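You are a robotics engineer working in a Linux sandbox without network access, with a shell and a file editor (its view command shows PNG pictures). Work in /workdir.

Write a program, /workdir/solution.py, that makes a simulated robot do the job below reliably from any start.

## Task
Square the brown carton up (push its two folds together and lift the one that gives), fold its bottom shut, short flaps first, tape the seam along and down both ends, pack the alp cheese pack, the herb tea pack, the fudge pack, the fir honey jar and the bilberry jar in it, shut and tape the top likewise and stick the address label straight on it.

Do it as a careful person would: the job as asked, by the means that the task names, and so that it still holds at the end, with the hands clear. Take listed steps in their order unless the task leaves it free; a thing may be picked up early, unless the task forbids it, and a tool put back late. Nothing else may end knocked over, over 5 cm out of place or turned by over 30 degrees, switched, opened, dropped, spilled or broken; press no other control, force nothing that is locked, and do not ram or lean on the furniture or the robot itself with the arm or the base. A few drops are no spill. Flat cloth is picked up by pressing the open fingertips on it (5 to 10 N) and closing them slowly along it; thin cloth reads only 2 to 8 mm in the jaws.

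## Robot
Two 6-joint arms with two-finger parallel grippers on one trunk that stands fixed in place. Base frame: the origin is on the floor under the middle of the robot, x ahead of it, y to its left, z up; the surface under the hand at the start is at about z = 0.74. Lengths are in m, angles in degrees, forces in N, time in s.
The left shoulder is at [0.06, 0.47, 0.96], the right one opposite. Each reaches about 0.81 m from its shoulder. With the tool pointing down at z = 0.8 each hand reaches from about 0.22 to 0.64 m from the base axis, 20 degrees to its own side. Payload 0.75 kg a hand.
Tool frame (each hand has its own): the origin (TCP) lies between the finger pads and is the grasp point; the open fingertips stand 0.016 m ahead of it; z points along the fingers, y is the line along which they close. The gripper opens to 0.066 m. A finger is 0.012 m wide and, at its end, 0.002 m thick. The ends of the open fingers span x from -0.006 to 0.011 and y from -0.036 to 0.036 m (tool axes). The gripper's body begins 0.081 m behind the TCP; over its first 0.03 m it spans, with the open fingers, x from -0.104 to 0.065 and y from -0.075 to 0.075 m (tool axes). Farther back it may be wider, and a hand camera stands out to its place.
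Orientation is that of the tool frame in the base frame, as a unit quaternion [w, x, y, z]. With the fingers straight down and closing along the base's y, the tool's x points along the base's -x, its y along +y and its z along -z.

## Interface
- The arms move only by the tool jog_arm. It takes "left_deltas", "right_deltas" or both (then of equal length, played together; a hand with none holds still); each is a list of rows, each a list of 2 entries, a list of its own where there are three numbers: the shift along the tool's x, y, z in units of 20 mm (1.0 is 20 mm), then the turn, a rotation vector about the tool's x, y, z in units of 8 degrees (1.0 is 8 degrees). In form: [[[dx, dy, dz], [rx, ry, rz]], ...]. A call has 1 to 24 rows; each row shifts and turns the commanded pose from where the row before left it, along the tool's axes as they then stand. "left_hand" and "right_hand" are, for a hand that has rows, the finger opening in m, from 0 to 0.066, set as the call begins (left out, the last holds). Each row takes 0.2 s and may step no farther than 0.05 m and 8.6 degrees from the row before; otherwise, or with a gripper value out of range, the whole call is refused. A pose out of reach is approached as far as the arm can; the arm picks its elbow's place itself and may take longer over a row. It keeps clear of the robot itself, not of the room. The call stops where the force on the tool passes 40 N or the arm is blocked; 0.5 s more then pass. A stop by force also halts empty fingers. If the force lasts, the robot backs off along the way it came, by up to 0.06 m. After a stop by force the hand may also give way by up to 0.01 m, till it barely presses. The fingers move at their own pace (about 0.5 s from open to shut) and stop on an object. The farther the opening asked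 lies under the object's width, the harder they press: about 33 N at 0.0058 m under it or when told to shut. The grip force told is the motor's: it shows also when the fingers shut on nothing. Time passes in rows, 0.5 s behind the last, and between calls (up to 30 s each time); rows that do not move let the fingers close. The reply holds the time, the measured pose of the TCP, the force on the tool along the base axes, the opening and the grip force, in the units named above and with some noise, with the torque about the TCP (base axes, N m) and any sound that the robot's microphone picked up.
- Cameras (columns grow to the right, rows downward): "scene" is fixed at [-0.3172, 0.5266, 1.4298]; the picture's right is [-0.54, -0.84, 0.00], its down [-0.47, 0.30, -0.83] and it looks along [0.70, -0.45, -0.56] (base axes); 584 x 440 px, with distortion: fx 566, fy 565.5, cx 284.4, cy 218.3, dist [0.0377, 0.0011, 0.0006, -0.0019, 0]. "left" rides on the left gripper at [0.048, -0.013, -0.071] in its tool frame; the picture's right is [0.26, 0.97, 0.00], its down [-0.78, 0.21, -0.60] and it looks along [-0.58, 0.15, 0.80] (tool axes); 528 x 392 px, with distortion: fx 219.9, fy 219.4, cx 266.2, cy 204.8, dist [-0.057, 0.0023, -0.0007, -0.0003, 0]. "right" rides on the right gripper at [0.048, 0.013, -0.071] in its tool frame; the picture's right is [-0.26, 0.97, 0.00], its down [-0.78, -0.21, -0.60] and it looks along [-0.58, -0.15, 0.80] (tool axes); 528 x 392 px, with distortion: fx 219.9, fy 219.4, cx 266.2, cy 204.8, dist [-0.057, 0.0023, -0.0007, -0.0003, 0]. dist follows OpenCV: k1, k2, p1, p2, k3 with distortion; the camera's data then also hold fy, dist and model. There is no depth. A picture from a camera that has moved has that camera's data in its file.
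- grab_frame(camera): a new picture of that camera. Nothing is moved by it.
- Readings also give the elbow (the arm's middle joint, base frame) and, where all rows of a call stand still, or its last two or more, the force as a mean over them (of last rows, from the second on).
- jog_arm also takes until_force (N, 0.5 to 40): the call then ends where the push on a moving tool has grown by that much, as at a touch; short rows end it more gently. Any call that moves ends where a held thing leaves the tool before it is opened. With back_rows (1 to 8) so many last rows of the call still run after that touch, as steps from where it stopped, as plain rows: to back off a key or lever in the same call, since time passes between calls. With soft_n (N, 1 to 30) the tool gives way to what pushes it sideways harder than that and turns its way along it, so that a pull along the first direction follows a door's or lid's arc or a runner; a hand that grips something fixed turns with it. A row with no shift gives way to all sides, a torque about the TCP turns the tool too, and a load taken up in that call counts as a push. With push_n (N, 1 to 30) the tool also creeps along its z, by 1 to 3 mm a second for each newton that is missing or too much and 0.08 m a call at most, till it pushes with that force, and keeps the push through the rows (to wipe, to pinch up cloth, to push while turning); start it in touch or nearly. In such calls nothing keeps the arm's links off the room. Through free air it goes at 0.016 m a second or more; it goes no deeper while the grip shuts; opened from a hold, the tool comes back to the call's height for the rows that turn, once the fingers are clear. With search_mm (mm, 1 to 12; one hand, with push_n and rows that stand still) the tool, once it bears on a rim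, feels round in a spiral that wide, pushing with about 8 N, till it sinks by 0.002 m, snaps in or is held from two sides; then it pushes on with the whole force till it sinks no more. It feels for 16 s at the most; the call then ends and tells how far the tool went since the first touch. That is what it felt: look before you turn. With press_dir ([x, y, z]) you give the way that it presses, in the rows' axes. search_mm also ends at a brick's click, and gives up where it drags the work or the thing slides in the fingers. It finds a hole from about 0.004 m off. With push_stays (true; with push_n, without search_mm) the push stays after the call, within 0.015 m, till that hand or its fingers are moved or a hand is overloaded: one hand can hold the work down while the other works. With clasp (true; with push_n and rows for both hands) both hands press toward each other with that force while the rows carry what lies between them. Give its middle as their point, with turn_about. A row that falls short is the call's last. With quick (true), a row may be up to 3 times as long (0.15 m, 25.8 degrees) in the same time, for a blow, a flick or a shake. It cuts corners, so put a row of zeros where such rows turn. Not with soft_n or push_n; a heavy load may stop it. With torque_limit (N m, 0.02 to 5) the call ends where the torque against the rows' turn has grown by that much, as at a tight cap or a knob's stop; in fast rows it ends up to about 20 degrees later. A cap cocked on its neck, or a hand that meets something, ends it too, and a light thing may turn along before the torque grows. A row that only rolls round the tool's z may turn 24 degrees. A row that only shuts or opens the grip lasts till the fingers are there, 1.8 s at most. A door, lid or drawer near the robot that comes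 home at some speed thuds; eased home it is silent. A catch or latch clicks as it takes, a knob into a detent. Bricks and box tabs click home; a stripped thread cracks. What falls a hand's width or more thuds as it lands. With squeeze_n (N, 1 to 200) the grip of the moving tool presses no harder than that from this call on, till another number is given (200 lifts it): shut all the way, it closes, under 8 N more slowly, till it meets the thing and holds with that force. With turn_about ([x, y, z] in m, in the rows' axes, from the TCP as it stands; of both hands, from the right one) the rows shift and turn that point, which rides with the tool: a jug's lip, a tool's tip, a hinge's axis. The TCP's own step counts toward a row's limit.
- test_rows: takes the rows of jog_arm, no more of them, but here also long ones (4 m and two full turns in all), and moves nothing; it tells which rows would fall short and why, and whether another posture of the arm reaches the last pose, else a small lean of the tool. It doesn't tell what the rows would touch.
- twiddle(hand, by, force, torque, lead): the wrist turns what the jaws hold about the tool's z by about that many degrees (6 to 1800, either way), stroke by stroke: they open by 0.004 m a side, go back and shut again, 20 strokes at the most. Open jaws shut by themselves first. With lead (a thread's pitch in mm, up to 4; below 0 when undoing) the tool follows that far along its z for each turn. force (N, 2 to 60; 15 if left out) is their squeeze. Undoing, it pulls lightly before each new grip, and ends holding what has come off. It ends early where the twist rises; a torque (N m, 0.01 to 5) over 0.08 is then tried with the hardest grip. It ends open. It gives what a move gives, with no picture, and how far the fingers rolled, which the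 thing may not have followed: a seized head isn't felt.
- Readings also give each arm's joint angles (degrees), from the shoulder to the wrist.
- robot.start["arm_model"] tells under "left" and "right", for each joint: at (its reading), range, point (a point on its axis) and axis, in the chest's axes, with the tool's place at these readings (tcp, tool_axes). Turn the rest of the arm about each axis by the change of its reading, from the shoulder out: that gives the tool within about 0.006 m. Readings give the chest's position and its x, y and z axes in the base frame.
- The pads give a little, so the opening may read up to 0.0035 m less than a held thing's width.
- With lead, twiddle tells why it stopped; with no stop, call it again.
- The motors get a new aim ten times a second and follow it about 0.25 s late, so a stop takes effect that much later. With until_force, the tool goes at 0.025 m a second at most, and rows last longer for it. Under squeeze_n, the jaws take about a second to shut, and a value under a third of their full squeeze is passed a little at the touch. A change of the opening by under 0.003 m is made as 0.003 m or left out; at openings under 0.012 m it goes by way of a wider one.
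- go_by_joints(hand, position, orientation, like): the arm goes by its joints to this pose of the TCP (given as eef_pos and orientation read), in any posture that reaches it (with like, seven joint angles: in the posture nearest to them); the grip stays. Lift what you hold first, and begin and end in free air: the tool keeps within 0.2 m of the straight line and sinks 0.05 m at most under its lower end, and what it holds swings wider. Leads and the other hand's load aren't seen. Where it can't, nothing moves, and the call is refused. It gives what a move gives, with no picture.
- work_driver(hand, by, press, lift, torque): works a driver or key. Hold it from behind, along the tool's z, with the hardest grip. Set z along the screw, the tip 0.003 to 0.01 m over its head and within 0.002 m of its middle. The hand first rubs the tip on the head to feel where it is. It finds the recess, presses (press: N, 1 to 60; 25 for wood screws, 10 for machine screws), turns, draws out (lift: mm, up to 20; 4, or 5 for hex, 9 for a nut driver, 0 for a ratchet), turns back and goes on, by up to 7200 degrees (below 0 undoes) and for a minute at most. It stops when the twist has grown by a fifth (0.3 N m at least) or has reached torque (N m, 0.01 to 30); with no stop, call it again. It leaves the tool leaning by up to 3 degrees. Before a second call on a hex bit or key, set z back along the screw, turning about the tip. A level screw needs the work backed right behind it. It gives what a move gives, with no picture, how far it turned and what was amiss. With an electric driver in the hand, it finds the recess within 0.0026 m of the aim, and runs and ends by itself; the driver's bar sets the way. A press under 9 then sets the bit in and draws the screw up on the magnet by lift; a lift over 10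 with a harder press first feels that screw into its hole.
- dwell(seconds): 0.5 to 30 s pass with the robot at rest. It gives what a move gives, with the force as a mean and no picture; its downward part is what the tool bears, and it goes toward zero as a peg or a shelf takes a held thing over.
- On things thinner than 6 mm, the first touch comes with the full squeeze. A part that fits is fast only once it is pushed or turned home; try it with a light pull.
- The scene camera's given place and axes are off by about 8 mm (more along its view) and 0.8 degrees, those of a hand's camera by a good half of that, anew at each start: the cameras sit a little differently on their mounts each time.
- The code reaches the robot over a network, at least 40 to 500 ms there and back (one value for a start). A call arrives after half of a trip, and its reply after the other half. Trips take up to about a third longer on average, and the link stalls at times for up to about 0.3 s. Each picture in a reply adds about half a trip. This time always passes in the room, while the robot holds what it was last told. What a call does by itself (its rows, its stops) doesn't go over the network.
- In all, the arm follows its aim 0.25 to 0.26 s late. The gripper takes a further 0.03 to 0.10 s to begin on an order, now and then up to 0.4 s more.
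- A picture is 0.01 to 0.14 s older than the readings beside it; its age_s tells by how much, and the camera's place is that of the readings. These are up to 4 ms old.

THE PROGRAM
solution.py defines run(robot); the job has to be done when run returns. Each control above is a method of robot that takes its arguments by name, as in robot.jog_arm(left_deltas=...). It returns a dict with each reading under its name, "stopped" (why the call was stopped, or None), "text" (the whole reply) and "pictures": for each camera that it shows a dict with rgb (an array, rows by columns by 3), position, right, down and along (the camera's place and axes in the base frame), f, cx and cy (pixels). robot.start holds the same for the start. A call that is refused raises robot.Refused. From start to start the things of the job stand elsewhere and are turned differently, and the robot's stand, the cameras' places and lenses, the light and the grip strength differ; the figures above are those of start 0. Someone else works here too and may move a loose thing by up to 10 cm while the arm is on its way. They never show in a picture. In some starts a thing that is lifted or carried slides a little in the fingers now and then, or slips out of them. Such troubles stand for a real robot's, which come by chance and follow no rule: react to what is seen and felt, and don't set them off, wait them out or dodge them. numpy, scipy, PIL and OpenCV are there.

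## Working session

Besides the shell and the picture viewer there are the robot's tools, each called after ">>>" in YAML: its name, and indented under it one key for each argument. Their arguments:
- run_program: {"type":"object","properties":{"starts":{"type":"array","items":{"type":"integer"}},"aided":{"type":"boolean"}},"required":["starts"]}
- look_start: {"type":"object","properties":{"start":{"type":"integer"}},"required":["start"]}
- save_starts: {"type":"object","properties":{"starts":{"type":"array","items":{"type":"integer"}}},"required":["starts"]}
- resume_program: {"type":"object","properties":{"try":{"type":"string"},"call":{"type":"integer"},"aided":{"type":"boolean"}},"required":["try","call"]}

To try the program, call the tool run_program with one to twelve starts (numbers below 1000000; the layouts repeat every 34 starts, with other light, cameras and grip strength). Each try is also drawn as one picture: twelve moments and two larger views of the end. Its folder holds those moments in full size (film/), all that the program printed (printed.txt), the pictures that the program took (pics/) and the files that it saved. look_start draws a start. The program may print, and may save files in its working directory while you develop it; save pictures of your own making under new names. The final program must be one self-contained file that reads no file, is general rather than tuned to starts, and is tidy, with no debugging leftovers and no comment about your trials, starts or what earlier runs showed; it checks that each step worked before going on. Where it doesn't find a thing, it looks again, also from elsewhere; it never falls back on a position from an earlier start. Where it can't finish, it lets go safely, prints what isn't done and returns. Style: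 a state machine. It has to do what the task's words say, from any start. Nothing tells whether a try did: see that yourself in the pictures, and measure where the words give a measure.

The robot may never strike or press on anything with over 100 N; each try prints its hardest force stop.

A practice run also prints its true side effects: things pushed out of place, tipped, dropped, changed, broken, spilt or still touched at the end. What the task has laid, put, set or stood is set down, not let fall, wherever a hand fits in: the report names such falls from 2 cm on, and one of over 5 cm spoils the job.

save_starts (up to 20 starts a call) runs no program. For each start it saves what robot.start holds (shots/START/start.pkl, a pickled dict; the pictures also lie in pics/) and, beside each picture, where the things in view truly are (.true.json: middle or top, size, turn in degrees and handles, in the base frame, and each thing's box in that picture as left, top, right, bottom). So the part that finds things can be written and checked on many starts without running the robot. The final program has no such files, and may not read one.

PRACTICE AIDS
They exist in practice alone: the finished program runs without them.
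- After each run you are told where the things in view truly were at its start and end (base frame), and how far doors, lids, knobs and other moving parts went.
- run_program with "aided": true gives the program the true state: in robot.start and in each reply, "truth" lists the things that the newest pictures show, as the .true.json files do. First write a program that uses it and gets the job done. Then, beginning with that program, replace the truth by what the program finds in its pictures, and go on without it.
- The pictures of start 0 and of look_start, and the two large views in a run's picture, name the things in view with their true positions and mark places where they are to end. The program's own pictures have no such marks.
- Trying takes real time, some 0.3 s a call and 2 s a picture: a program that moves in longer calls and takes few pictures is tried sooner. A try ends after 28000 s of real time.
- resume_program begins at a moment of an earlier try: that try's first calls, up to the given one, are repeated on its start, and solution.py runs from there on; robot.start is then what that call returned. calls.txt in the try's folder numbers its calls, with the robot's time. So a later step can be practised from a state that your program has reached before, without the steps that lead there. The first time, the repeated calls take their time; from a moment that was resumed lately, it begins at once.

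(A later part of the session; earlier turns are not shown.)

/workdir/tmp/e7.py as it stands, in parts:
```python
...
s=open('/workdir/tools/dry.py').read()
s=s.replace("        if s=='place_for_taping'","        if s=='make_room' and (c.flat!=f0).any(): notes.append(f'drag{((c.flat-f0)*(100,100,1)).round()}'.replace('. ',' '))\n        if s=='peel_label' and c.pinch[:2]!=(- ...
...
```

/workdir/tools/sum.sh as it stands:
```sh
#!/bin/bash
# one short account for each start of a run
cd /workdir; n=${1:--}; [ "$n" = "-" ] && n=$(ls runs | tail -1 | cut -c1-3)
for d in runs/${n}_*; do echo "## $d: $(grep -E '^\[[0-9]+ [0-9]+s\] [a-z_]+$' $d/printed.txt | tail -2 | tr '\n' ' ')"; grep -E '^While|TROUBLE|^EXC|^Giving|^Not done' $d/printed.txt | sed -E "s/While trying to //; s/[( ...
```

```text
truly, at the start (base frame, m): brown carton middle [0.332, -0.044, 0.742], turned -83.0 degrees; alp cheese pack middle [0.235, 0.16, 0.761], turned -178.0 degrees; brown carton inside top [0.283, -0.05, 0.829], turned -83.0 degrees; herb tea pack middle [0.353, 0.177, 0.762], turned -159.0 degrees; fudge pack middle [0.541, 0.236, 0.756], turned 147.0 degrees; fir honey jar middle [0.492, 0.342, 0.764], turned -28.0 degrees; bilberry jar middle [0.247, 0.318, 0.764], turned 175.0 degrees; address label middle [0.32, -0.553, 0.815], turned -94.0 degrees; brown carton left wall middle [0.328, -0.009, 0.749], turned to 2.0 degrees (shut 90.0, open 0.0); brown carton front top flap middle [0.43, -0.032, 0.742], turned to 0.0 degrees (shut 90.0, open 0.0); brown carton left top flap middle [0.422, 0.003, 0.749], turned to 0.0 degrees (shut 90.0, open 0.0); brown carton back wall middle [0.353, -0.212, 0.752], turned to 178.0 degrees (shut 90.0, open 0.0); brown carton front bottom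 flap middle [0.234, -0.056, 0.742], turned to 0.0 degrees (shut 90.0, open 0.0); brown carton left bottom flap middle [0.234, -0.021, 0.749], turned to 0.0 degrees (shut 90.0, open 0.0); brown carton back top flap middle [0.451, -0.2, 0.752], turned to 0.0 degrees (shut 90.0, open 0.0); brown carton back bottom flap middle [0.255, -0.225, 0.752], turned to 0.0 degrees (shut 90.0, open 0.0)
truly, at the end (base frame, m): brown carton middle [0.412, 0.065, 0.797], turned -23.0 degrees; address label middle [0.363, -0.051, 0.855], turned 65.0 degrees; red tape gun middle [0.376, -0.393, 0.769], turned -1.0 degrees; label feeder middle [0.345, -0.555, 0.777], turned -94.0 degrees; brown carton back wall middle [0.345, -0.095, 0.797], turned to 90.4 degrees (shut 90.0, open 0.0); brown carton back top flap middle [0.362, -0.055, 0.853], turned to 90.2 degrees (shut 90.0, open 0.0); brown carton right top flap middle [0.451, -0.046, 0.849], turned to 89.9 degrees (shut 90.0, open 0.0); brown carton front top flap middle [0.395, 0.025, 0.853], turned to 90.1 degrees (shut 90.0, open 0.0); brown carton left top flap middle [0.306, 0.016, 0.849], turned to 89.9 degrees (shut 90.0, open 0.0); brown carton left wall middle [0.266, 0.033, 0.797], turned to 89.6 degrees (shut 90.0, open 0.0); brown carton right wall middle [0.49, -0.063, 0.797], turned to 89.6 degrees (shut 90.0, open 0.0)
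truly, parts that move: brown carton left wall turns from 90 (shut) to 0 (open) degrees: 2 at the start, 2 to 135 on the way, 89.6 at the end; brown carton front top flap turns from 90 (shut) to 0 (open) degrees: 0 at the start, -84.5 to 90.3 on the way, 90.1 at the end; brown carton left top flap turns from 90 (shut) to 0 (open) degrees: 0 at the start, -87.4 to 127 on the way, 89.9 at the end; brown carton back wall turns from 90 (shut) to 0 (open) degrees: 178 at the start, 45 to 178 on the way, 90.4 at the end; brown carton front bottom flap turns from 90 (shut) to 0 (open) degrees: 0 at the start, -1.5 to 90.3 on the way, 90 at the end; brown carton left bottom flap turns from 90 (shut) to 0 (open) degrees: 0 at the start, 0 to 138.8 on the way, 89.7 at the end; brown carton back top flap turns from 90 (shut) to 0 (open) degrees: 0 at the start, -84.7 to 90.3 on the way, 90.2 at the end; brown carton back bottom flap turns from 90 (shut) to 0 (open) degrees: 0 at the start, -2.5 to 90.3 on the way, 90 at the end

start 1: the program ran to its end; ended at 1456 s after 800 calls; force stops 0; side effects: none; picture: runs/073_start1/film.png
truly, at the start (base frame, m): brown carton middle [0.418, 0.085, 0.742], turned -90.0 degrees; alp cheese pack middle [0.353, 0.302, 0.761], turned 19.0 degrees; brown carton inside top [0.368, 0.085, 0.828], turned -90.0 degrees; herb tea pack middle [0.52, 0.42, 0.762], turned -135.0 degrees; fudge pack middle [0.486, 0.273, 0.756], turned 155.0 degrees; fir honey jar middle [0.382, 0.494, 0.764], turned -117.0 degrees; bilberry jar middle [0.268, 0.436, 0.764], turned 41.0 degrees; address label middle [0.393, -0.45, 0.815], turned -90.0 degrees; brown carton back bottom flap middle [0.319, -0.085, 0.752], turned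 to 0.0 degrees (shut 90.0, open 0.0); brown carton back wall middle [0.418, -0.085, 0.752], turned to 178.0 degrees (shut 90.0, open 0.0); brown carton front bottom flap middle [0.319, 0.085, 0.742], turned to 0.0 degrees (shut 90.0, open 0.0); brown carton left bottom flap middle [0.323, 0.12, 0.749], turned to 0.0 degrees (shut 90.0, open 0.0); brown carton left wall middle [0.418, 0.12, 0.749], turned to 2.0 degrees (shut 90.0, open 0.0); brown carton back top flap middle [0.517, -0.085, 0.752], turned to 0.0 degrees (shut 90.0, open 0.0); brown carton front top flap middle [0.517, 0.085, 0.742], turned to 0.0 degrees (shut 90.0, open 0.0); brown carton left top flap middle [0.513, 0.12, 0.749], turned to 0.0 degrees (shut 90.0, open 0.0)
truly, at the end (base frame, m): brown carton middle [0.403, 0.066, 0.797], turned -22.0 degrees; address label middle [0.356, -0.052, 0.855], turned 68.0 degrees; label feeder middle [0.419, -0.45, 0.777], turned -90.0 degrees; red tape gun middle [0.455, -0.294, 0.769], turned 4.0 degrees; brown carton back wall middle [0.34, -0.096, 0.797], turned to 90.9 degrees (shut 90.0, open 0.0); brown carton back top flap middle [0.356, -0.056, 0.853], turned to 90.2 degrees (shut 90.0, open 0.0); brown carton front top flap middle [0.387, 0.026, 0.853], turned to 90.2 degrees (shut 90.0, open 0.0); brown carton right top flap middle [0.444, -0.045, 0.849], turned to 89.9 degrees (shut 90.0, open 0.0); brown carton left top flap middle [0.299, 0.015, 0.849], turned to 89.9 degrees (shut 90.0, open 0.0); brown carton left wall middle [0.258, 0.031, 0.797], turned to 89.1 degrees (shut 90.0, open 0.0); brown carton right wall middle [0.484, -0.061, 0.797], turned to 89.1 degrees (shut 90.0, open 0.0)
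truly, parts that move: brown carton back bottom flap turns from 90 (shut) to 0 (open) degrees: 0 at the start, -2.6 to 90.3 on the way, 90 at the end; brown carton back wall turns from 90 (shut) to 0 (open) degrees: 178 at the start, 45 to 178 on the way, 90.9 at the end; brown carton front bottom flap turns from 90 (shut) to 0 (open) degrees: 0 at the start, -1.5 to 90.3 on the way, 90 at the end; brown carton left bottom flap turns from 90 (shut) to 0 (open) degrees: 0 at the start, 0 to 139.3 on the way, 89.7 at the end; brown carton left wall turns from 90 (shut) to 0 (open) degrees: 2 at the start, 2 to 135 on the way, 89.1 at the end; brown carton back top flap turns from 90 (shut) to 0 (open) degrees: 0 at the start, -82.1 to 90.3 on the way, 90.2 at the end; brown carton front top flap turns from 90 (shut) to 0 (open) degrees: 0 at the start, -85.8 to 90.3 on the way, 90.2 at the end; brown carton left top flap turns from 90 (shut) to 0 (open) degrees: 0 at the start, -79.8 to 127 on the way, 89.9 at the end

start 2: the program ran to its end; ended at 316 s after 204 calls; force stops 4, the hardest at 46 N; side effects: none; picture: runs/073_start2/film.png
truly, at the start (base frame, m): brown carton middle [0.389, 0.124, 0.742], turned -79.0 degrees; alp cheese pack middle [0.398, 0.362, 0.761], turned 173.0 degrees; brown carton inside top [0.341, 0.114, 0.828], turned -79.0 degrees; herb tea pack middle [0.555, 0.295, 0.762], turned -92.0 degrees; fudge pack middle [0.553, 0.457, 0.756], turned 79.0 degrees; fir honey jar middle [0.378, 0.507, 0.764], turned -87.0 degrees; bilberry jar middle [0.674, 0.411, 0.764], turned -126.0 degrees; address label middle [0.377, -0.448, 0.815], turned -59.0 degrees; brown carton back bottom flap middle [0.325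, -0.062, 0.752], turned to 0.0 degrees (shut 90.0, open 0.0); brown carton back wall middle [0.422, -0.043, 0.752], turned to 178.0 degrees (shut 90.0, open 0.0); brown carton front bottom flap middle [0.292, 0.105, 0.742], turned to 0.0 degrees (shut 90.0, open 0.0); brown carton left bottom flap middle [0.29, 0.14, 0.749], turned to 0.0 degrees (shut 90.0, open 0.0); brown carton back top flap middle [0.519, -0.024, 0.752], turned to 0.0 degrees (shut 90.0, open 0.0); brown carton left wall middle [0.383, 0.158, 0.749], turned to 2.0 degrees (shut 90.0, open 0.0); brown carton front top flap middle [0.486, 0.142, 0.742], turned to 0.0 degrees (shut 90.0, open 0.0); brown carton left top flap middle [0.476, 0.176, 0.749], turned to 0.0 degrees (shut 90.0, open 0.0)
truly, at the end (base frame, m): brown carton middle [0.362, 0.232, 0.742], turned -75.0 degrees; alp cheese pack middle [0.389, 0.391, 0.761], turned -167.0 degrees; brown carton inside top [0.314, 0.219, 0.828], turned -75.0 degrees; herb tea pack middle [0.555, 0.295, 0.762], turned -92.0 degrees; fudge pack middle [0.553, 0.457, 0.756], turned 79.0 degrees; fir honey jar middle [0.378, 0.507, 0.764], turned -87.0 degrees; bilberry jar middle [0.674, 0.411, 0.764], turned -126.0 degrees; address label middle [0.377, -0.448, 0.815], turned -59.0 degrees; brown carton left wall middle [0.349, 0.281, 0.793], turned to 34.3 degrees (shut 90.0, open 0.0); label feeder middle [0.399, -0.434, 0.777], turned -59.0 degrees; brown carton left top flap middle [0.441, 0.305, 0.793], turned to 1.0 degrees (shut 90.0, open 0.0); brown carton left bottom flap middle [0.257, 0.257, 0.793], turned to 0.0 degrees (shut 90.0, open 0.0); red tape gun middle [0.459, -0.27, 0.769], turned 4.0 degrees; brown carton front bottom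 flap middle [0.266, 0.206, 0.742], turned to 0.1 degrees (shut 90.0, open 0.0); brown carton back wall middle [0.398, 0.096, 0.841], turned to 145.7 degrees (shut 90.0, open 0.0); brown carton back top flap middle [0.493, 0.121, 0.841], turned to 0.1 degrees (shut 90.0, open 0.0)
truly, parts that move: brown carton back bottom flap turns from 90 (shut) to 0 (open) degrees: 0 at the start, 0 to 0.1 on the way, 0.1 at the end; brown carton back wall turns from 90 (shut) to 0 (open) degrees: 178 at the start, 90.4 to 178 on the way, 145.7 at the end; brown carton front bottom flap turns from 90 (shut) to 0 (open) degrees: 0 at the start, 0 to 0.1 on the way, 0.1 at the end; brown carton left bottom flap turns from 90 (shut) to 0 (open) degrees: 0 at the start, 0 to 0 on the way, 0 at the end; brown carton back top flap turns from 90 (shut) to 0 (open) degrees: 0 at the start, 0 to 0.1 on the way, 0.1 at the end; brown carton left wall turns from 90 (shut) to 0 (open) degrees: 2 at the start, 2 to 89.6 on the way, 34.3 at the end; brown carton front top flap turns from 90 (shut) to 0 (open) degrees: 0 at the start, 0 to 0.2 on the way, 0.2 at the end; brown carton left top flap turns from 90 (shut) to 0 (open) degrees: 0 at the start, 0 to 1 on the way, 1 at the end

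start 5: the program ran to its end; ended at 1287 s after 730 calls; force stops 1, the hardest at 40 N; side effects: none; picture: runs/073_start5/film.png
truly, at the start (base frame, m): brown carton middle [0.368, 0.135, 0.742], turned -90.0 degrees; alp cheese pack middle [0.296, 0.422, 0.761], turned -92.0 degrees; brown carton inside top [0.318, 0.135, 0.828], turned -90.0 degrees; herb tea pack middle [0.541, 0.388, 0.762], turned -117.0 degrees; fudge pack middle [0.36, 0.332, 0.756], turned -168.0 degrees; fir honey jar middle [0.348, 0.546, 0.764], turned -177.0 degrees; bilberry jar middle [0.218, 0.499, 0.764], turned -15.0 degrees; address label middle [0.343, -0.4, 0.815], turned -90.0 degrees; brown carton back wall middle [0.368, -0.035, 0.752], turned to 178.0 degrees (shut 90.0, open 0.0); brown carton back bottom flap middle [0.269, -0.035, 0.752], turned to 0.0 degrees (shut 90.0, open 0.0); brown carton back top flap middle [0.467, -0.035, 0.752], turned to 0.0 degrees (shut 90.0, open 0.0); brown carton front bottom flap middle [0.269, 0.135, 0.742], turned to 0.0 degrees (shut 90.0, open 0.0); brown carton left wall middle [0.368, 0.17, 0.749], turned to 2.0 degrees (shut 90.0, open 0.0); brown carton left bottom flap middle [0.273, 0.17, 0.749], turned to 0.0 degrees (shut 90.0, open 0.0); brown carton front top flap middle [0.467, 0.135, 0.742], turned to 0.0 degrees (shut 90.0, open 0.0); brown carton left top flap middle [0.463, 0.17, 0.749], turned to 0.0 degrees (shut 90.0, open 0.0)
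truly, at the end (base frame, m): brown carton middle [0.391, 0.068, 0.797], turned -26.0 degrees; alp cheese pack middle [0.419, -0.014, 0.768], turned 151.0 degrees; herb tea pack middle [0.303, 0.051, 0.77], turned 62.0 degrees; fudge pack middle [0.334, -0.037, 0.781], turned 64.0 degrees; fir honey jar middle [0.386, -0.077, 0.772], turned 21.0 degrees; bilberry jar middle [0.218, 0.499, 0.764], turned -15.0 degrees; address label middle [0.341, -0.404, 0.815], turned -88.0 degrees; label feeder middle [0.367, -0.403, 0.777], turned -88.0 degrees; brown carton back top flap middle [0.305, -0.118, 0.883], turned to -46.2 degrees (shut 90.0, open 0.0); red tape gun middle [0.413, -0.264, 0.769], turned 7.0 degrees; brown carton front top flap middle [0.404, 0.095, 0.884], turned to -43.3 degrees (shut 90.0, open 0.0); brown carton back wall middle [0.319, -0.09, 0.797], turned to 92.3 degrees (shut 90.0, open 0.0); brown carton right top flap middle [0.493, -0.078, 0.878], turned to -47.7 degrees (shut 90.0, open 0.0); brown carton left top flap middle [0.218, 0.056, 0.88], turned to -44.3 degrees (shut 90.0, open 0.0); brown carton right wall middle [0.464, -0.065, 0.797], turned to 87.7 degrees (shut 90.0, open 0.0); brown carton left wall middle [0.246, 0.043, 0.797], turned to 87.7 degrees (shut 90.0, open 0.0)
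truly, parts that move: brown carton back wall turns from 90 (shut) to 0 (open) degrees: 178 at the start, 45 to 178 on the way, 92.3 at the end; brown carton back bottom flap turns from 90 (shut) to 0 (open) degrees: 0 at the start, -2.5 to 90.3 on the way, 90.1 at the end; brown carton back top flap turns from 90 (shut) to 0 (open) degrees: 0 at the start, -85.6 to 2.2 on the way, -46.2 at the end; brown carton front bottom flap turns from 90 (shut) to 0 (open) degrees: 0 at the start, -1.5 to 90.3 on the way, 90 at the end; brown carton left wall turns from 90 (shut) to 0 (open) degrees: 2 at the start, 2 to 135 on the way, 87.7 at the end; brown carton left bottom flap turns from 90 (shut) to 0 (open) degrees: 0 at the start, 0 to 148.1 on the way, 89.8 at the end; brown carton front top flap turns from 90 (shut) to 0 (open) degrees: 0 at the start, -80.8 to 2 on the way, -43.3 at the end; brown carton left top flap turns from 90 (shut) to 0 (open) degrees: 0 at the start, -82.6 to 0 on the way, -44.3 at the end

start 6: the program ran to its end; ended at 1430 s after 892 calls; force stops 0; side effects: none; picture: runs/073_start6/film.png
truly, at the start (base frame, m): brown carton middle [0.405, 0.048, 0.742], turned -78.0 degrees; alp cheese pack middle [0.362, 0.257, 0.761], turned 44.0 degrees; brown carton inside top [0.356, 0.038, 0.828], turned -78.0 degrees; herb tea pack middle [0.461, 0.297, 0.762], turned 86.0 degrees; fudge pack middle [0.639, 0.366, 0.756], turned 135.0 degrees; fir honey jar middle [0.365, 0.404, 0.764], turned 97.0 degrees; bilberry jar middle [0.533, 0.424, 0.764], turned -3.0 degrees; address label middle [0.413, -0.53, 0.815], turned -83.0 degrees; brown carton front bottom flap middle [0.308, 0.028, 0.742], turned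 to 0.0 degrees (shut 90.0, open 0.0); brown carton back bottom flap middle [0.343, -0.139, 0.752], turned to 0.0 degrees (shut 90.0, open 0.0); brown carton left bottom flap middle [0.305, 0.063, 0.749], turned to 0.0 degrees (shut 90.0, open 0.0); brown carton back wall middle [0.44, -0.119, 0.752], turned to 178.0 degrees (shut 90.0, open 0.0); brown carton left wall middle [0.398, 0.082, 0.749], turned to 2.0 degrees (shut 90.0, open 0.0); brown carton right bottom flap middle [0.354, -0.172, 0.745], turned to -0.0 degrees (shut 90.0, open 0.0); brown carton right wall middle [0.447, -0.153, 0.745], turned to 2.0 degrees (shut 90.0, open 0.0); brown carton front top flap middle [0.502, 0.068, 0.742], turned to 0.0 degrees (shut 90.0, open 0.0)
truly, at the end (base frame, m): brown carton middle [0.392, 0.054, 0.797], turned -23.0 degrees; address label middle [0.346, -0.063, 0.855], turned 65.0 degrees; label feeder middle [0.439, -0.527, 0.777], turned -83.0 degrees; red tape gun middle [0.487, -0.349, 0.769], turned -7.0 degrees; brown carton back wall middle [0.329, -0.108, 0.797], turned to 91.8 degrees (shut 90.0, open 0.0); brown carton back top flap middle [0.346, -0.068, 0.853], turned to 90.2 degrees (shut 90.0, open 0.0); brown carton right top flap middle [0.433, -0.059, 0.849], turned to 89.9 degrees (shut 90.0, open 0.0); brown carton right wall middle [0.473, -0.074, 0.797], turned to 88.2 degrees (shut 90.0, open 0.0); brown carton front top flap middle [0.375, 0.014, 0.853], turned to 90.2 degrees (shut 90.0, open 0.0); brown carton left top flap middle [0.289, 0.005, 0.849], turned to 89.9 degrees (shut 90.0, open 0.0); brown carton back bottom flap middle [0.346, -0.068, 0.742], turned to 90.0 degrees (shut 90.0, open 0.0)
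truly, parts that move: brown carton front bottom flap turns from 90 (shut) to 0 (open) degrees: 0 at the start, 0 to 90.3 on the way, 90 at the end; brown carton back bottom flap turns from 90 (shut) to 0 (open) degrees: 0 at the start, -2.6 to 90.3 on the way, 90 at the end; brown carton left bottom flap turns from 90 (shut) to 0 (open) degrees: 0 at the start, 0 to 148 on the way, 89.7 at the end; brown carton back wall turns from 90 (shut) to 0 (open) degrees: 178 at the start, 45 to 178 on the way, 91.8 at the end; brown carton left wall turns from 90 (shut) to 0 (open) degrees: 2 at the start, 2 to 91 on the way, 88.2 at the end; brown carton right bottom flap turns from 90 (shut) to 0 (open) degrees: -0 at the start, -0 to 147.5 on the way, 89.7 at the end; brown carton right wall turns from 90 (shut) to 0 (open) degrees: 2 at the start, 2 to 135 on the way, 88.2 at the end; brown carton front top flap turns from 90 (shut) to 0 (open) degrees: 0 at the start, -86.1 to 90.3 on the way, 90.2 at the end

start 9: the program ran to its end; ended at 1910 s after 1122 calls; force stops 0; side effects: none; picture: runs/073_start9/film.png
truly, at the start (base frame, m): brown carton middle [0.418, -0.015, 0.742], turned -90.0 degrees; alp cheese pack middle [0.494, 0.385, 0.761], turned 29.0 degrees; brown carton inside top [0.368, -0.015, 0.828], turned -90.0 degrees; herb tea pack middle [0.403, 0.2, 0.762], turned -87.0 degrees; fudge pack middle [0.558, 0.196, 0.756], turned 147.0 degrees; fir honey jar middle [0.381, 0.362, 0.764], turned 6.0 degrees; bilberry jar middle [0.274, 0.344, 0.764], turned 80.0 degrees; address label middle [0.393, -0.55, 0.815], turned -90.0 degrees; brown carton back bottom flap middle [0.319, -0.185, 0.752], turned to 0.0 degrees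 (shut 90.0, open 0.0); brown carton front bottom flap middle [0.319, -0.015, 0.742], turned to 0.0 degrees (shut 90.0, open 0.0); brown carton back wall middle [0.418, -0.185, 0.752], turned to 178.0 degrees (shut 90.0, open 0.0); brown carton left bottom flap middle [0.323, 0.02, 0.749], turned to 0.0 degrees (shut 90.0, open 0.0); brown carton left wall middle [0.418, 0.02, 0.749], turned to 2.0 degrees (shut 90.0, open 0.0); brown carton back top flap middle [0.517, -0.185, 0.752], turned to 0.0 degrees (shut 90.0, open 0.0); brown carton front top flap middle [0.517, -0.015, 0.742], turned to 0.0 degrees (shut 90.0, open 0.0); brown carton left top flap middle [0.513, 0.02, 0.749], turned to 0.0 degrees (shut 90.0, open 0.0)
truly, at the end (base frame, m): brown carton middle [0.402, 0.071, 0.797], turned -25.0 degrees; herb tea pack middle [0.319, 0.05, 0.77], turned -116.0 degrees; fudge pack middle [0.345, -0.034, 0.759], turned 65.0 degrees; bilberry jar middle [0.281, -0.019, 0.772], turned -97.0 degrees; address label middle [0.393, -0.55, 0.815], turned -90.0 degrees; red tape gun middle [0.445, -0.389, 0.769], turned -5.0 degrees; label feeder middle [0.419, -0.55, 0.777], turned -90.0 degrees; brown carton left top flap middle [0.226, 0.058, 0.878], turned to -48.9 degrees (shut 90.0, open 0.0); brown carton back wall middle [0.33, -0.087, 0.797], turned to 91.0 degrees (shut 90.0, open 0.0); brown carton back top flap middle [0.348, -0.048, 0.853], turned to 90.2 degrees (shut 90.0, open 0.0); brown carton right top flap middle [0.436, -0.042, 0.849], turned to 90.0 degrees (shut 90.0, open 0.0); brown carton front top flap middle [0.383, 0.032, 0.853], turned to 90.3 degrees (shut 90.0, open 0.0); brown carton left wall middle [0.255, 0.044, 0.797], turned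 to 89.0 degrees (shut 90.0, open 0.0); brown carton right wall middle [0.476, -0.06, 0.797], turned to 89.0 degrees (shut 90.0, open 0.0)
truly, parts that move: brown carton back bottom flap turns from 90 (shut) to 0 (open) degrees: 0 at the start, -2.6 to 90.4 on the way, 90 at the end; brown carton front bottom flap turns from 90 (shut) to 0 (open) degrees: 0 at the start, -0.3 to 90.4 on the way, 90 at the end; brown carton back wall turns from 90 (shut) to 0 (open) degrees: 178 at the start, 45 to 178 on the way, 91 at the end; brown carton left bottom flap turns from 90 (shut) to 0 (open) degrees: 0 at the start, 0 to 148.1 on the way, 89.7 at the end; brown carton left wall turns from 90 (shut) to 0 (open) degrees: 2 at the start, 2 to 135 on the way, 89 at the end; brown carton back top flap turns from 90 (shut) to 0 (open) degrees: 0 at the start, -82.9 to 90.3 on the way, 90.2 at the end; brown carton front top flap turns from 90 (shut) to 0 (open) degrees: 0 at the start, -87.5 to 90.4 on the way, 90.3 at the end; brown carton left top flap turns from 90 (shut) to 0 (open) degrees: 0 at the start, -88.2 to 0 on the way, -48.9 at the end
```

```bash
cd /workdir; bash tools/sum.sh 073 12 190
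```

```text
## runs/073_start0: [1047 1553s] rest [1048 1557s] end 
fold the short flaps: the short flaps dont stay down. [180 297s] TROUBLE [fold_short_flaps 1886]
check the tape: there is not enough tape on the seam. [329 503s] TROUBLE [check_tape 1993]
tape the seam: the tape gun does not show in the hand. [745 1140s] TROUBLE [tape 2059 sight_gun 2016]
tape the seam: the tape gun does not show in the hand. [756 1155s] TROUBLE [tape 2059 sight_gun 2016]
check the tape: there is not enough tape on the far end. [848 1275s] TROUBLE [check_tape 1993]
## runs/073_start1: [799 1449s] rest [800 1456s] end 
take up the goods: the arm stopped: stopped in row 5 left hand: the held thing left the tool; the commanded pose is now the measured one. [454 837s] TROUBLE [pick 2350 take 2301 move 435]
## runs/073_start14: [940 1578s] rest [942 1589s] end 
take up the tape gun: the arm stopped: stopped in row 11 right hand: the held thing left the tool; the commanded pose is now the measured one. [212 380s] TROUBLE [fetch_gun 1964 move 435 pla
tape the seam: the tape gun does not show in the hand. [225 405s] TROUBLE [tape 2059 sight_gun 2016]
check the tape: there is not enough tape on the far end. [354 606s] TROUBLE [check_tape 1993]
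## runs/073_start19: [319 492s] give_up [321 502s] end 
take up the tape gun: the right arm has no way to get there. [198 318s] TROUBLE [fetch_gun 1958 find_gun 1525 find_thing 1316]
take up the tape gun: the arm stopped: stopped in row 4 right hand: the force on the tool passed its limit at 48 N the readings are from after the stop; the commanded pose is now the measure
take up the tape gun: the arm stopped: stopped in row 5 right hand: the force on the tool passed its limit at 43 N the readings are from after the stop; the commanded pose is now the measure
tape the seam: the carton has got out of the tape guns reach. [264 415s] TROUBLE [tape 2061]
check the tape: there is not enough tape on the far end. [284 450s] TROUBLE [check_tape 1993]
take up the tape gun: the arm stopped: stopped in row 5 right hand: the force on the tool passed its limit at 45 N the readings are from after the stop; the commanded pose is now the measure
Giving up at the cartons bottom with 0 of 5 goods packed. Not done: take up the tape gun and all that follows it.
## runs/073_start2: [203 310s] give_up [204 316s] end 
square the carton up: the arm stopped: stopped in row 4 left hand: the force on the tool passed its limit at 44 N the readings are from after the stop; the commanded pose is now the measured
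square the carton up: the arm stopped: stopped in row 4 left hand: the force on the tool passed its limit at 42 N the readings are from after the stop; the commanded pose is now the measured
square the carton up: the arm stopped: stopped in row 4 left hand: the force on the tool passed its limit at 43 N the readings are from after the stop; the commanded pose is now the measured
make its walls stay square: the walls have sunk back. [179 272s] TROUBLE [true_up 1688]
square the carton up: the arm stopped: stopped in row 4 left hand: the force on the tool passed its limit at 46 N the readings are from after the stop; the commanded pose is now the measured
Giving up at the cartons bottom with 0 of 5 goods packed. Not done: square the carton up and all that follows it.
## runs/073_start20: [823 1579s] rest [824 1586s] end 
take up the goods: the herb tea pack has been moved. [392 770s] TROUBLE [pick 2350 take 2295 approach 1335]
take up the tape gun: the arm stopped: stopped in row 7 right hand: the held thing left the tool; the commanded pose is now the measured one. [616 1194s] TROUBLE [fetch_gun 1964 move 435 pla
put the tape gun back: the arm stopped: stopped in row 24 right hand: the force on the tool passed its limit at 44 N the readings are from after the stop; the commanded pose is now the measu
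## runs/073_start27: [838 1588s] rest [839 1595s] end 
## runs/073_start5: [728 1276s] give_up [730 1286s] end 
find the things on the table: the herb tea pack was not found. [37 62s] TROUBLE [survey 1237]
find the things on the table: the herb tea pack was not found. [78 144s] TROUBLE [survey 1237]
take up the tape gun: the arm stopped: stopped in row 7 right hand: the force on the tool passed its limit at 40 N the readings are from after the stop; the commanded pose is now the measure
take up the goods: the fudge pack has been moved. [563 1015s] TROUBLE [pick 2350 take 2295 approach 1335]
pack the goods: the fudge pack does not go down into its slot. [599 1070s] TROUBLE [put 2392]
take up the goods: the bilberry jar was not found. [667 1178s] TROUBLE [pick 2344 find_thing 1323]
take up the goods: the bilberry jar was not found. [686 1208s] TROUBLE [pick 2344 find_thing 1323]
take up the goods: the bilberry jar was not found. [705 1239s] TROUBLE [pick 2344 find_thing 1323]
take up the goods: the bilberry jar was not found. [724 1270s] TROUBLE [pick 2344 find_thing 1323]
Giving up at the cartons top with 4 of 5 goods packed. Not done: take up the goods and all that follows it.
## runs/073_start6: [890 1421s] rest [892 1430s] end 
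fold the short flaps: the short flaps dont stay down. [165 294s] TROUBLE [fold_short_flaps 1886]
check the tape: there is not enough tape on the seam. [294 488s] TROUBLE [check_tape 1993]
## runs/073_start7: [1231 1785s] rest [1232 1790s] end 
square the carton up: a finger missed its fold. [69 102s] TROUBLE [square 1657 <genexpr> 1657 gives 1632]
fold the short flaps: the short flaps dont stay down. [198 318s] TROUBLE [fold_short_flaps 1886]
check the tape: there is not enough tape on the seam. [363 547s] TROUBLE [check_tape 1993]
check the tape: there is not enough tape on the seam. [489 721s] TROUBLE [check_tape 1993]
check the tape: there is not enough tape on the seam. [600 872s] TROUBLE [check_tape 1993]
fold the long flaps: the arm stopped: stopped in row 17 right hand: the force on the tool passed its limit at 41 N the readings are from after the stop; the commanded pose is now the measure
## runs/073_start8: [680 1100s] give_up [682 1110s] end 
fold the short flaps: the carton does not show where it should be. [612 994s] TROUBLE [fold_short_flaps 1884 push_short_flaps 1877 measure_flaps 1294]
fold the long flaps: the left arm has no way to get there. [652 1064s] TROUBLE [fold_long_flaps 1922 tuck 1898 ranked 1160]
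fold the long flaps: the left arm has no way to get there. [660 1073s] TROUBLE [fold_long_flaps 1922 tuck 1898 ranked 1160]
fold the long flaps: the left arm has no way to get there. [668 1084s] TROUBLE [fold_long_flaps 1922 tuck 1898 ranked 1160]
fold the long flaps: the left arm has no way to get there. [676 1093s] TROUBLE [fold_long_flaps 1922 tuck 1898 ranked 1160]
Giving up at the cartons top with 5 of 5 goods packed. Not done: fold the long flaps and all that follows it.
## runs/073_start9: [1120 1901s] give_up [1122 1910s] end 
find the things on the table: the herb tea pack was not found. [36 58s] TROUBLE [survey 1237]
take up the goods: the herb tea pack has been moved. [425 780s] TROUBLE [pick 2350 take 2295 approach 1335]
pack the goods: the fir honey jar does not go down into its slot. [516 929s] TROUBLE [put 2392]
check the tape: there is not enough tape on the near end. [737 1293s] TROUBLE [check_tape 1993]
check the tape: there is not enough tape on the near end. [864 1496s] TROUBLE [check_tape 1993]
check the tape: there is not enough tape on the near end. [989 1694s] TROUBLE [check_tape 1993]
check the tape: there is not enough tape on the near end. [1116 1894s] TROUBLE [check_tape 1993]
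Giving up at the cartons top with 5 of 5 goods packed. Not done: check the tape and all that follows it.
```

```bash
cd /workdir; cat > tools/pr.sh <<'EOF'
#!/bin/bash
# pr.sh RUN_startN first last [grep -v pattern] [width]: the printed lines between two calls
awk -v a=$2 -v b=$3 '{ if (match($0,/^\[[0-9]+ /)) n=substr($0,2,RLENGTH-2)+0; if (n>=a && n<=b) print }' /workdir/runs/$1/printed.txt | grep -v -E "${4:-^$}" | sed -E 's/^\[([0-9]+) [0-9]+s\]/\1/; s/brown carton //g' | cut -c1-${5:-170}
EOF
bash tools/pr.sh 073_start0 135 215; bash tools/pr.sh 073_start0 215 330 'confirm' 140 | awk 'NR%2==0 || !/own/'
```

```text
139 confirm carton [0 0] 0.58 359
143 held [0.347 -0.045 0.881] az 154 up -1.00 bW92 lB148 lW88 rB139 rW88 [array([3., 4., -3]), array([-4., 7., 4])]
149 box [0.344 -0.048 0.882] az 155 sh 88 [87 2 86 -1] sup 0.85 | true [0.346 -0.048 0.881] az 155 up -1.00 bW92 lB88 lW88 rB82 rW88
149 flaps [86 1.847 82 -0.515]
149 box [0.344 -0.048 0.882] az 155 sh 88 [86 2 82 -0] sup 0.84 | true [0.346 -0.048 0.881] az 155 up -1.00 bW92 lB88 lW88 rB82 rW88
149 dict_values([(0, 0.35, 0, 135), (0, 0.1, 0, 315)]) 0.98
153 confirm carton [0.001 0.001] 0.62 333
158 held [0.34 -0.043 0.882] az 154 up -1.00 bW94 lB140 lW86 rB148 rW86 [array([5., 2., 4]), array([-2., 5., 9])]
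164 box [0.342 -0.047 0.882] az 154 sh 88 [97 1 91 0] sup 0.84 | true [0.342 -0.047 0.881] az 153 up -1.00 bW92 lB97 lW88 rB98 rW88
164 flaps [92 1.137 6 0.167]
164 box [0.342 -0.047 0.882] az 154 sh 88 [92 1 6 0] sup 0.74 | true [0.342 -0.047 0.881] az 153 up -1.00 bW92 lB97 lW88 rB98 rW88
164 box [0.342 -0.047 0.882] az 154 sh 88 [92 1 6 0] sup 0.73 | true [0.342 -0.047 0.881] az 153 up -1.00 bW92 lB97 lW88 rB98 rW88
164 box [0.342 -0.047 0.882] az 154 sh 88 [92 1 6 -0] sup 0.73 | true [0.342 -0.047 0.881] az 153 up -1.00 bW92 lB97 lW88 rB98 rW88
164 dict_values([(0, 0.35, 0, 135), (0, 0.1, 0.25, 315)]) 0.99
168 confirm carton [-0 0.001] 0.63 320
174 held [0.341 -0.043 0.882] az 154 up -1.00 bW93 lB140 lW87 rB148 rW87 [array([5., 1., 5]), array([-2., 5., 7])]
180 box [0.343 -0.048 0.882] az 154 sh 88 [97 1 91 -0] sup 0.85 | true [0.343 -0.047 0.881] az 153 up -1.00 bW92 lB97 lW88 rB98 rW88
180 flaps [92 1.143 6 -0.425]
180 box [0.343 -0.048 0.882] az 154 sh 88 [92 1 6 -1] sup 0.72 | true [0.343 -0.047 0.881] az 153 up -1.00 bW92 lB97 lW88 rB98 rW88
180 box [0.343 -0.048 0.882] az 154 sh 88 [92 1 6 -1] sup 0.72 | true [0.343 -0.047 0.881] az 153 up -1.00 bW92 lB97 lW88 rB98 rW88
180 box [0.343 -0.048 0.882] az 154 sh 88 [92 1 6 -1] sup 0.72 | true [0.343 -0.047 0.881] az 153 up -1.00 bW92 lB97 lW88 rB98 rW88
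While trying to fold the short flaps: the short flaps don't stay down.
180 TROUBLE [('fold_short_flaps', 1886)]
184 fold_short_flaps
188 box [0.344 -0.048 0.882] az 154 sh 88 [97 1 4 -2] sup 0.73 | true [0.343 -0.047 0.881] az 153 up -1.00 bW92 lB97 lW88 rB98 rW88
188 box [0.344 -0.048 0.882] az 154 sh 88 [97 1 4 -1] sup 0.74 | true [0.343 -0.047 0.881] az 153 up -1.00 bW92 lB97 lW88 rB98 rW88
188 box [0.344 -0.048 0.882] az 154 sh 88 [97 1 2 -1] sup 0.70 | true [0.343 -0.047 0.881] az 153 up -1.00 bW92 lB97 lW88 rB98 rW88
188 flaps [82 0.765 20 -1.459]
188 box [0.344 -0.048 0.882] az 154 sh 88 [82 1 20 -1] sup 0.69 | true [0.343 -0.047 0.881] az 153 up -1.00 bW92 lB97 lW88 rB98 rW88
188 box [0.344 -0.048 0.882] az 154 sh 88 [82 1 20 -1] sup 0.69 | true [0.343 -0.047 0.881] az 153 up -1.00 bW92 lB97 lW88 rB98 rW88
188 box [0.344 -0.048 0.882] az 154 sh 88 [82 1 20 -1] sup 0.69 | true [0.343 -0.047 0.881] az 153 up -1.00 bW92 lB97 lW88 rB98 rW88
188 dict_values([(0, 0.35, 0, 135), (0, 0.1, 0.25, 315)]) 1.02
192 confirm carton [-0.001 0.001] 0.65 320
198 held [0.342 -0.045 0.881] az 153 up -1.00 bW92 lB140 lW88 rB148 rW88 [array([5., 2., 2]), array([-4., 4., 1])]
204 box [0.344 -0.048 0.882] az 153 sh 88 [95 1 86 -1] sup 0.84 | true [0.343 -0.046 0.881] az 153 up -1.00 bW92 lB95 lW88 rB95 rW88
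204 flaps [94 1.201 94 -1.273]
204 box [0.344 -0.047 0.882] az 153 sh 88 [94 1 94 -1] sup 0.83 | true [0.343 -0.046 0.881] az 153 up -1.00 bW92 lB95 lW88 rB95 rW88
204 fold_long_flaps
208 box [0.344 -0.047 0.882] az 153 sh 88 [96 1 97 -0] sup 0.87 | true [0.343 -0.046 0.881] az 153 up -1.00 bW92 lB95 lW88 rB95 rW88
208 flaps [96.025 2 97.191 -2 ]
208 box [0.344 -0.047 0.882] az 153 sh 88 [96 1 97 -0] sup 0.87 | true [0.343 -0.046 0.881] az 153 up -1.00 bW92 lB95 lW88 rB95 rW88
208 dict_values([(0, 0.35, 0.5, 270), (0, 0.35, -0.25, 90)]) 0.7
212 confirm carton [0.001 -0.001] 0.71 371
215 held [0.342 -0.048 0.881] az 153 up -1.00 bB90 bW90 fB90 fT4 lB93 lW90 rB93 rW90 [array([2., 2., 2]), array([3., -4., -1])]
215 held [0.342 -0.048 0.881] az 153 up -1.00 bB90 bW90 fB90 fT4 lB93 lW90 rB93 rW90 [array([2., 2., 2]), array([3., -4., -1])]
221 box [0.34 -0.045 0.882] az 152 sh 91 [95 50 95 52] sup 0.89 | true [0.343 -0.045 0.881] az 153 up -1.00 bB50 bW89 fB50 fT2 lB88 lW91 rB9
221 flaps [95.498 50 95.154 50 ]
221 box [0.34 -0.045 0.882] az 152 sh 91 [95 50 95 52] sup 0.89 | true [0.343 -0.045 0.881] az 153 up -1.00 bB50 bW89 fB50 fT2 lB88 lW91 rB9
221 place_for_taping
225 box [0.341 -0.045 0.882] az 152 sh 91 [89 50 89 51] sup 0.88 | true [0.343 -0.045 0.881] az 153 up -1.00 bB50 bW89 fB50 fT2 lB88 lW91 rB
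225 box [0.341 -0.043 0.882] az 152 sh 90 [90 94 90 89] sup 0.77 | true [0.343 -0.045 0.881] az 153 up -1.00 bB50 bW89 fB50 fT2 lB88 lW91 rB
225 taping costs 0.33 0.0
225 fetch_gun
228 thing tape gun [0.664 -0.493 -14.145] ([0.53, -0.408, 0.769], -14.0)
237 tape
244 box [0.34 -0.045 0.882] az 152 sh 91 [89 50 89 51] sup 0.88 | true [0.343 -0.045 0.881] az 153 up -1.00 bB50 bW89 fB50 lB88 lW91 rB90 rW
251 [-0.148 -0.058 -3 ] true [-149 4 -55] own [-146 -0 -59] box [343 -43 882] 153 90 F [-2 -0 -2] [-4 2 18]
255 [-0.136 -0.008 0 ] rip true [-138 3 -18] own [-113 -0 -16] box [342 -43 882] 153 90 F [-6 -1 -6] [1 1 18]
259 [-0.136 0 0 ] true [-137 2 -8] own [-113 -1 -6] box [342 -43 883] 153 90 F [-2 4 -7] [2 1 18]
263 [-0.136 0.006 0 ] true [-136 2 -2] own [-112 -2 2] box [341 -43 883] 153 90 F [-2 4 -7] [-0 -0 19]
267 [-0.132 0.01 0 ] true [-135 7 1] own [-112 2 4] box [341 -43 883] 153 90 F [-6 -1 -6] [0 0 18]
271 [-0.075 0.012 6 ] rip true [-79 4 16] own [-76 1 15] box [341 -42 881] 153 90 F [-2 -6 13] [-2 2 15]
280 [0.02 0.012 20 ] rip, rip true [-9 7 16] own [6 2 10] box [341 -43 881] 153 90 F [-2 3 7] [0 -1 15]
284 [0.115 0.012 54 ] true [101 12 14] own [113 -4 -5] box [340 -44 881] 153 90 F [-6 4 -0] [-1 -1 13]
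288 [0.124 0.012 58 ] true [110 10 14] own [121 -6 -7] box [340 -44 881] 153 90 F [-4 5 -2] [-1 -1 13]
292 [0.132 0.012 58 ] true [119 9 14] own [130 -6 -6] box [340 -44 881] 153 90 F [-5 5 -2] [-0 -1 14]
296 [0.14 0.012 58 ] snap true [147 21 -8] own [144 -5 -9] box [340 -44 881] 153 90 F [-4 6 -6] [0 -0 13]
300 [0.136 -0.012 63 ] true [143 37 -21] own [123 -8 -7] box [341 -44 881] 153 90 F [5 -1 -2] [-3 0 12]
304 [0.136 -0.04 63 ] true [142 46 -42] own [120 -10 -31] box [341 -44 881] 153 90 F [6 -0 -2] [-2 -0 12]
308 [0.148 -0.054 63 ] true [161 41 -65] own [136 -16 -51] box [341 -44 881] 153 90 F [-6 5 -5] [-0 -1 14]
312 [0.126 0.08 20 ] true [138 -6 69] own [127 -9 71] box [341 -44 881] 153 90 F [-0 0 -7] [-0 -1 13]
313 return_gun
319 check_tape
323 box [0.339 -0.035 0.882] az 153 sh 91 [89 54 89 51] sup 0.76 | true [0.339 -0.036 0.881] az 153 up -1.00 bB90 bW90 fB90 lB90 lW90 rB90 r
323 box [0.339 -0.035 0.882] az 153 sh 91 [90 91 90 90] sup 0.82 | true [0.339 -0.036 0.881] az 153 up -1.00 bB90 bW90 fB90 lB90 lW90 rB90 r
329 far end [32 29 29 30]
329 seam [64 63 64 65 64 66 66 63 59 61 57 55 58 30 3 2 3 1 3]
While trying to check the tape: there is not enough tape on the seam.
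329 TROUBLE [('check_tape', 1993)]
```

```bash
cd /workdir; cat > tmp/t1.py <<'EOF'
import re,glob,sys,numpy as np
pat=re.compile(r'^\[(\d+) \d+s\] \[([-\d. ]+)\] ?(.*?) ?true \[([-\d. ]+)\] own \[([-\d. ]+)\] box \[([-\d. ]+)\] (-?\d+) (\d+) F \[([-\d. ]+)\]')
def tapes(run):
    out=[];cur=None
    for l in open(run+'/printed.txt'):
        if re.match(r'^\[\d+ \d+s\] gun ',l): cur=dict(gun=l,rows=[],res=''); out.append(cur)
        m=pat.match(l)
        if m and cur is not None:
            f=lambda s:np.array(s.split(),float); cur['rows'].append((int(m[1]),f(m[2]),m[3],f(m[4]),f(m[5]),f(m[6]),int(m[7]),f(m[9])))
        if cur is not None and re.search(r'\] (far end|seam|near end) \[',l):
            v=np.array(re.search(r'\[([-\dna. ]+)\]\s*$',l)[1].split(),float); cur['res']+='x' if np.mean(v<6)>0.1 else '.'
    return out
if __name__=='__main__':
  for run in sorted(sum((glob.glob(f'runs/{a}*') for a in sys.argv[1:]),[])):
    for t in tapes(run):
        R=t['rows']; g=np.array(re.search(r'gun \[([-\d. e]+)\]',t['gun'])[1].split(),float); sup=re.search(r'gun \[[-\d. e]+\] ([\d.]+)',t['gun'])[1]
        if not R: print(run[5:],'droop',g[0].round(),sup); continue
        def at(tilt,last=False):
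            r=[x for x in R if x[1][2]==tilt and (tilt<3 or x[1][0]>-0.1)]
            if not r: return '      -     '
            r=r[-1 if last else 0]; return f'{r[3][1]:3.0f}/{(r[3]-r[4])[1]:3.0f}/{(r[3]-r[4])[2]:3.0f} '
        sn=[f'{x[3][0]:.0f},{x[3][2]:.0f}' for x in R if 'snap' in x[2]]
        print(run[5:].replace('start',''),R[0][0],f'd{g[0]:.0f} s{sup}',R[0][5][:2].astype(int),R[0][6],at(0),at(8),at(34),at(54),at(58),at(63),sn,t['res'])
EOF
python3 tmp/t1.py 071 073
```

```text
071_13 183 d51 s0.74 [343 -37] 152   2/  1/ -1    5/  2/  6    1/  4/ 11    0/  4/ 15   -2/  4/ 13   -5/  1/ -6  [] ...
071_13 581 d48 s0.66 [362 -10] 154  -0/ -1/  1    5/  1/  4    2/  4/  9   -1/  4/ 13   -1/  5/ 14    2/  9/-12  [] ...
071_16 234 d52 s0.65 [397 -42] 147   3/  4/ -4    9/  4/  4    6/  8/ 14    4/  9/ 17    1/  7/ 17        -      [] 
071_16 295 d52 s0.64 [398 -36] 148   2/  3/  1   10/  5/  5    4/  6/ 12   -1/  4/ 15        -            -      [] 
071_start16 droop 55.0 0.66
071_16 418 d51 s0.63 [402 -53] 151   2/  2/  2    8/  2/  5    4/  6/ 11    3/  7/ 14    1/  7/ 16    6/ 13/-14  [] ...
071_16 845 d53 s0.8 [397  -6] 155   3/  4/  1    6/  3/  4    8/  8/ 14    3/  8/ 19    4/  9/ 18    1/ 11/-13  [] ...
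071_20 258 d47 s0.8 [320   5] 158   2/  4/ -1   11/  6/  5   11/ 13/ 10    9/ 11/ 12    9/ 14/ 14   26/ 34/ -9  [] .x
071_20 362 d48 s0.52 [326   6] 161   3/  3/  0   13/  6/  3    7/ 11/  8    4/  8/ 11    3/  8/ 11   -4/  3/ -8  [] ...
071_27 317 d48 s0.39 [338 -40] 150   4/  6/  2   11/  7/  7    8/ 11/ 12    7/ 12/ 15    7/ 12/ 15   10/ 19/ -3  [] ...
071_27 724 d50 s0.46 [358  -8] 156  -0/  0/  4    4/  0/  6   -1/  3/ 13   -3/  2/ 15   -4/  0/ 16   -3/  4/ -8  [] ...
071_3 221 d49 s0.71 [342 -47] 153  -1/  0/ -3    8/  4/  5    5/  8/ 11    8/ 12/ 15    4/ 10/ 14    6/ 12/ -5  [] ...
071_3 617 d49 s0.75 [367  -6] 159   3/  3/ -1    7/  3/  2    5/  6/ 10    0/  5/ 15   -0/  5/ 16   -2/  6/-12  [] ...
071_7 244 d50 s0.73 [341 -43] 154   4/  5/  0    9/  6/  4    8/  7/ 15    6/  8/ 21    5/  9/ 22        -      [] 
071_7 324 d50 s0.61 [340 -38] 155  -2/  0/  1    5/  0/  4    6/  6/ 14    7/  9/ 18    2/  6/ 17        -      [] 
071_7 409 d54 s0.55 [340 -31] 155  -2/  2/ -2   11/  7/  2    9/  7/ 15    9/ 11/ 22    7/ 10/ 21        -      [] 
073_0 251 d48 s0.56 [343 -43] 153   3/  3/ -2    7/  5/  2   11/ 12/ 14   12/ 16/ 19   11/ 16/ 20   37/ 45/-14  ['147,-8'] .x
073_0 362 d48 s0.47 [339 -36] 154   2/  2/  2    9/  2/  5    1/  4/  6   -1/  3/  9   -3/  3/  9    6/ 12/-15  ['147,76'] ...
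073_start0 droop 46.0 0.08
073_start0 droop 49.0 0.06
073_0 774 d47 s0.17 [360 -12] 154 -27/-26/  1  -19/-23/  3  -30/-28/  7  -32/-26/  9  -31/-26/  9  -34/-25/-14  [] x
073_0 881 d49 s0.54 [365 -14] 155   2/  3/ -1    6/  5/  3    2/  4/  8    1/  6/ 13    1/  6/ 12    1/  9/-13  ['-136,-20', '139,-59', '144,70'] ...
073_1 194 d50 s0.81 [345 -44] 153   2/  2/  1   11/  5/  6    4/  6/  8    2/  5/ 10    1/  8/ 11   -2/  5/-10  ['149,81'] ...
073_1 637 d49 s0.8 [370 -14] 158  -0/  2/  0    6/  3/  4    4/  5/ 13    1/  6/ 17    1/  6/ 18    3/ 13/-12  ['-137,-52', '139,-56', '144,75'] ...
073_start14 droop 46.0 0.06
073_14 273 d42 s0.51 [325 -28] 155  -1/  0/ -4    9/  3/  4   12/ 14/ 11   12/ 17/ 16   11/ 16/ 17   43/ 49/-13  ['-14,16'] x
073_14 388 d50 s0.71 [337 -26] 162   5/  5/ -1   11/  6/  4    7/ 10/  9    4/  7/ 14    4/  8/ 13   -4/  3/-12  ['151,77'] ...
073_14 777 d49 s0.84 [369   1] 155  -0/  0/  0    6/  3/  4    7/  8/ 13    8/ 11/ 19    6/ 11/ 17   17/ 26/-18  ['-136,-54', '-137,-19', '140,-63', '144,68'] ...
073_start19 droop 50.0 0.5
073_20 206 d49 s0.48 [331 -42] 157   3/  2/ -2   11/  5/  2    7/  9/  9    7/ 10/ 14    4/  9/ 14    8/ 14/ -8  ['149,74'] ...
073_20 653 d48 s0.68 [371 -17] 157  -3/  0/  0    7/  3/  3    5/  7/ 11    2/  6/ 14   -0/  5/ 15    1/  9/ -9  ['-136,-53', '149,-57', '144,75'] ...
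073_27 279 d46 s0.32 [350 -53] 156  -9/ -9/  1    3/ -2/  6   -4/ -1/ 10   -4/  1/ 12   -5/  2/ 12    8/ 13/ -7  ['141,81'] ...
073_27 684 d48 s0.37 [376 -15] 157  -2/ -2/  2    6/  1/  5    2/  4/  8   -1/  3/ 10   -1/  5/ 12    6/ 14/-11  ['140,78'] ...
073_5 322 d51 s0.44 [342 -43] 156   0/ -1/  3    5/  1/  8    0/  4/ 10   -2/  5/ 12   -1/  6/ 13   -3/  3/ -2  ['143,82'] ...
073_6 220 d47 s0.74 [339 -39] 155  -2/  0/ -4   10/  4/  4   11/ 12/ 12   13/ 16/ 15    9/ 14/ 15   31/ 39/ -5  ['132,10'] .x
073_6 328 d49 s0.71 [344 -37] 158   0/  0/ -2    9/  3/  4    3/  4/ 10   -0/  5/ 11    1/  7/ 12   -1/  3/-12  ['151,79'] ...
073_6 716 d47 s0.72 [360 -28] 158   1/  1/ -2    6/  1/  2    6/  6/ 16    5/  8/ 21    6/ 10/ 21   22/ 27/-19  ['141,73'] ...
073_7 279 d47 s0.59 [346 -56] 157   1/  3/  0   13/  7/  4   14/ 15/ 17   13/ 15/ 23   12/ 17/ 20   21/ 29/-15  ['121,13', '152,78'] .x
073_7 409 d47 s0.65 [345 -58] 155   1/  1/  2   11/  5/  5   13/ 12/ 14   13/ 16/ 19   13/ 16/ 18   19/ 28/-16  ['54,15', '152,79'] .x
073_7 521 d48 s0.59 [348 -56] 158   5/  6/  1   13/  7/  4   16/ 17/ 11   15/ 19/ 16   13/ 17/ 14   24/ 32/-16  ['56,16'] .x
073_7 646 d50 s0.65 [345 -56] 155  -1/  0/  0    8/  4/  3    9/ 10/ 15    6/ 11/ 20    6/ 10/ 20   13/ 22/-16  ['138,-22', '150,72'] ...
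073_7 1068 d49 s0.78 [368 -21] 157   2/  4/  0    8/  4/  4    7/  7/ 17    2/  5/ 22   -1/  4/ 20   15/ 24/-18  ['-137,-53', '-135,-18', '142,-65', '144,74'] ...
073_8 282 d48 s0.39 [380 -52] 154   5/  4/ -2   13/  8/  3    9/ 11/  9    6/ 11/ 11    4/ 10/ 11    8/ 13/-14  ['147,77'] ...
073_9 248 d49 s0.71 [343 -40] 155   2/  1/  0    8/  5/  6    2/  5/  7    1/  5/ 11    1/  6/ 11    5/ 11/-12  ['148,79'] ...
073_9 656 d50 s0.79 [367 -10] 154   3/  2/  1    6/  3/  3    6/  7/ 12    3/  6/ 17    1/  5/ 16    1/  7/ 10  ['-137,-51', '104,13'] ..x
073_9 782 d50 s0.77 [366 -10] 154   2/  2/  0    6/  3/  3    2/  4/ 11    1/  5/ 15   -0/  4/ 16   -0/  6/  9  ['-137,-53', '104,13'] ..x
073_9 910 d50 s0.77 [366  -9] 155   1/  2/  0    7/  5/  3    4/  5/ 10    1/  5/ 13    2/  6/ 14   -0/  5/  8  ['-138,-52'] ..x
073_9 1036 d52 s0.72 [366  -8] 155   1/  2/  2    4/  3/  3    2/  3/ 10    1/  5/ 16   -2/  4/ 15    2/  6/ 11  [] ..x
```

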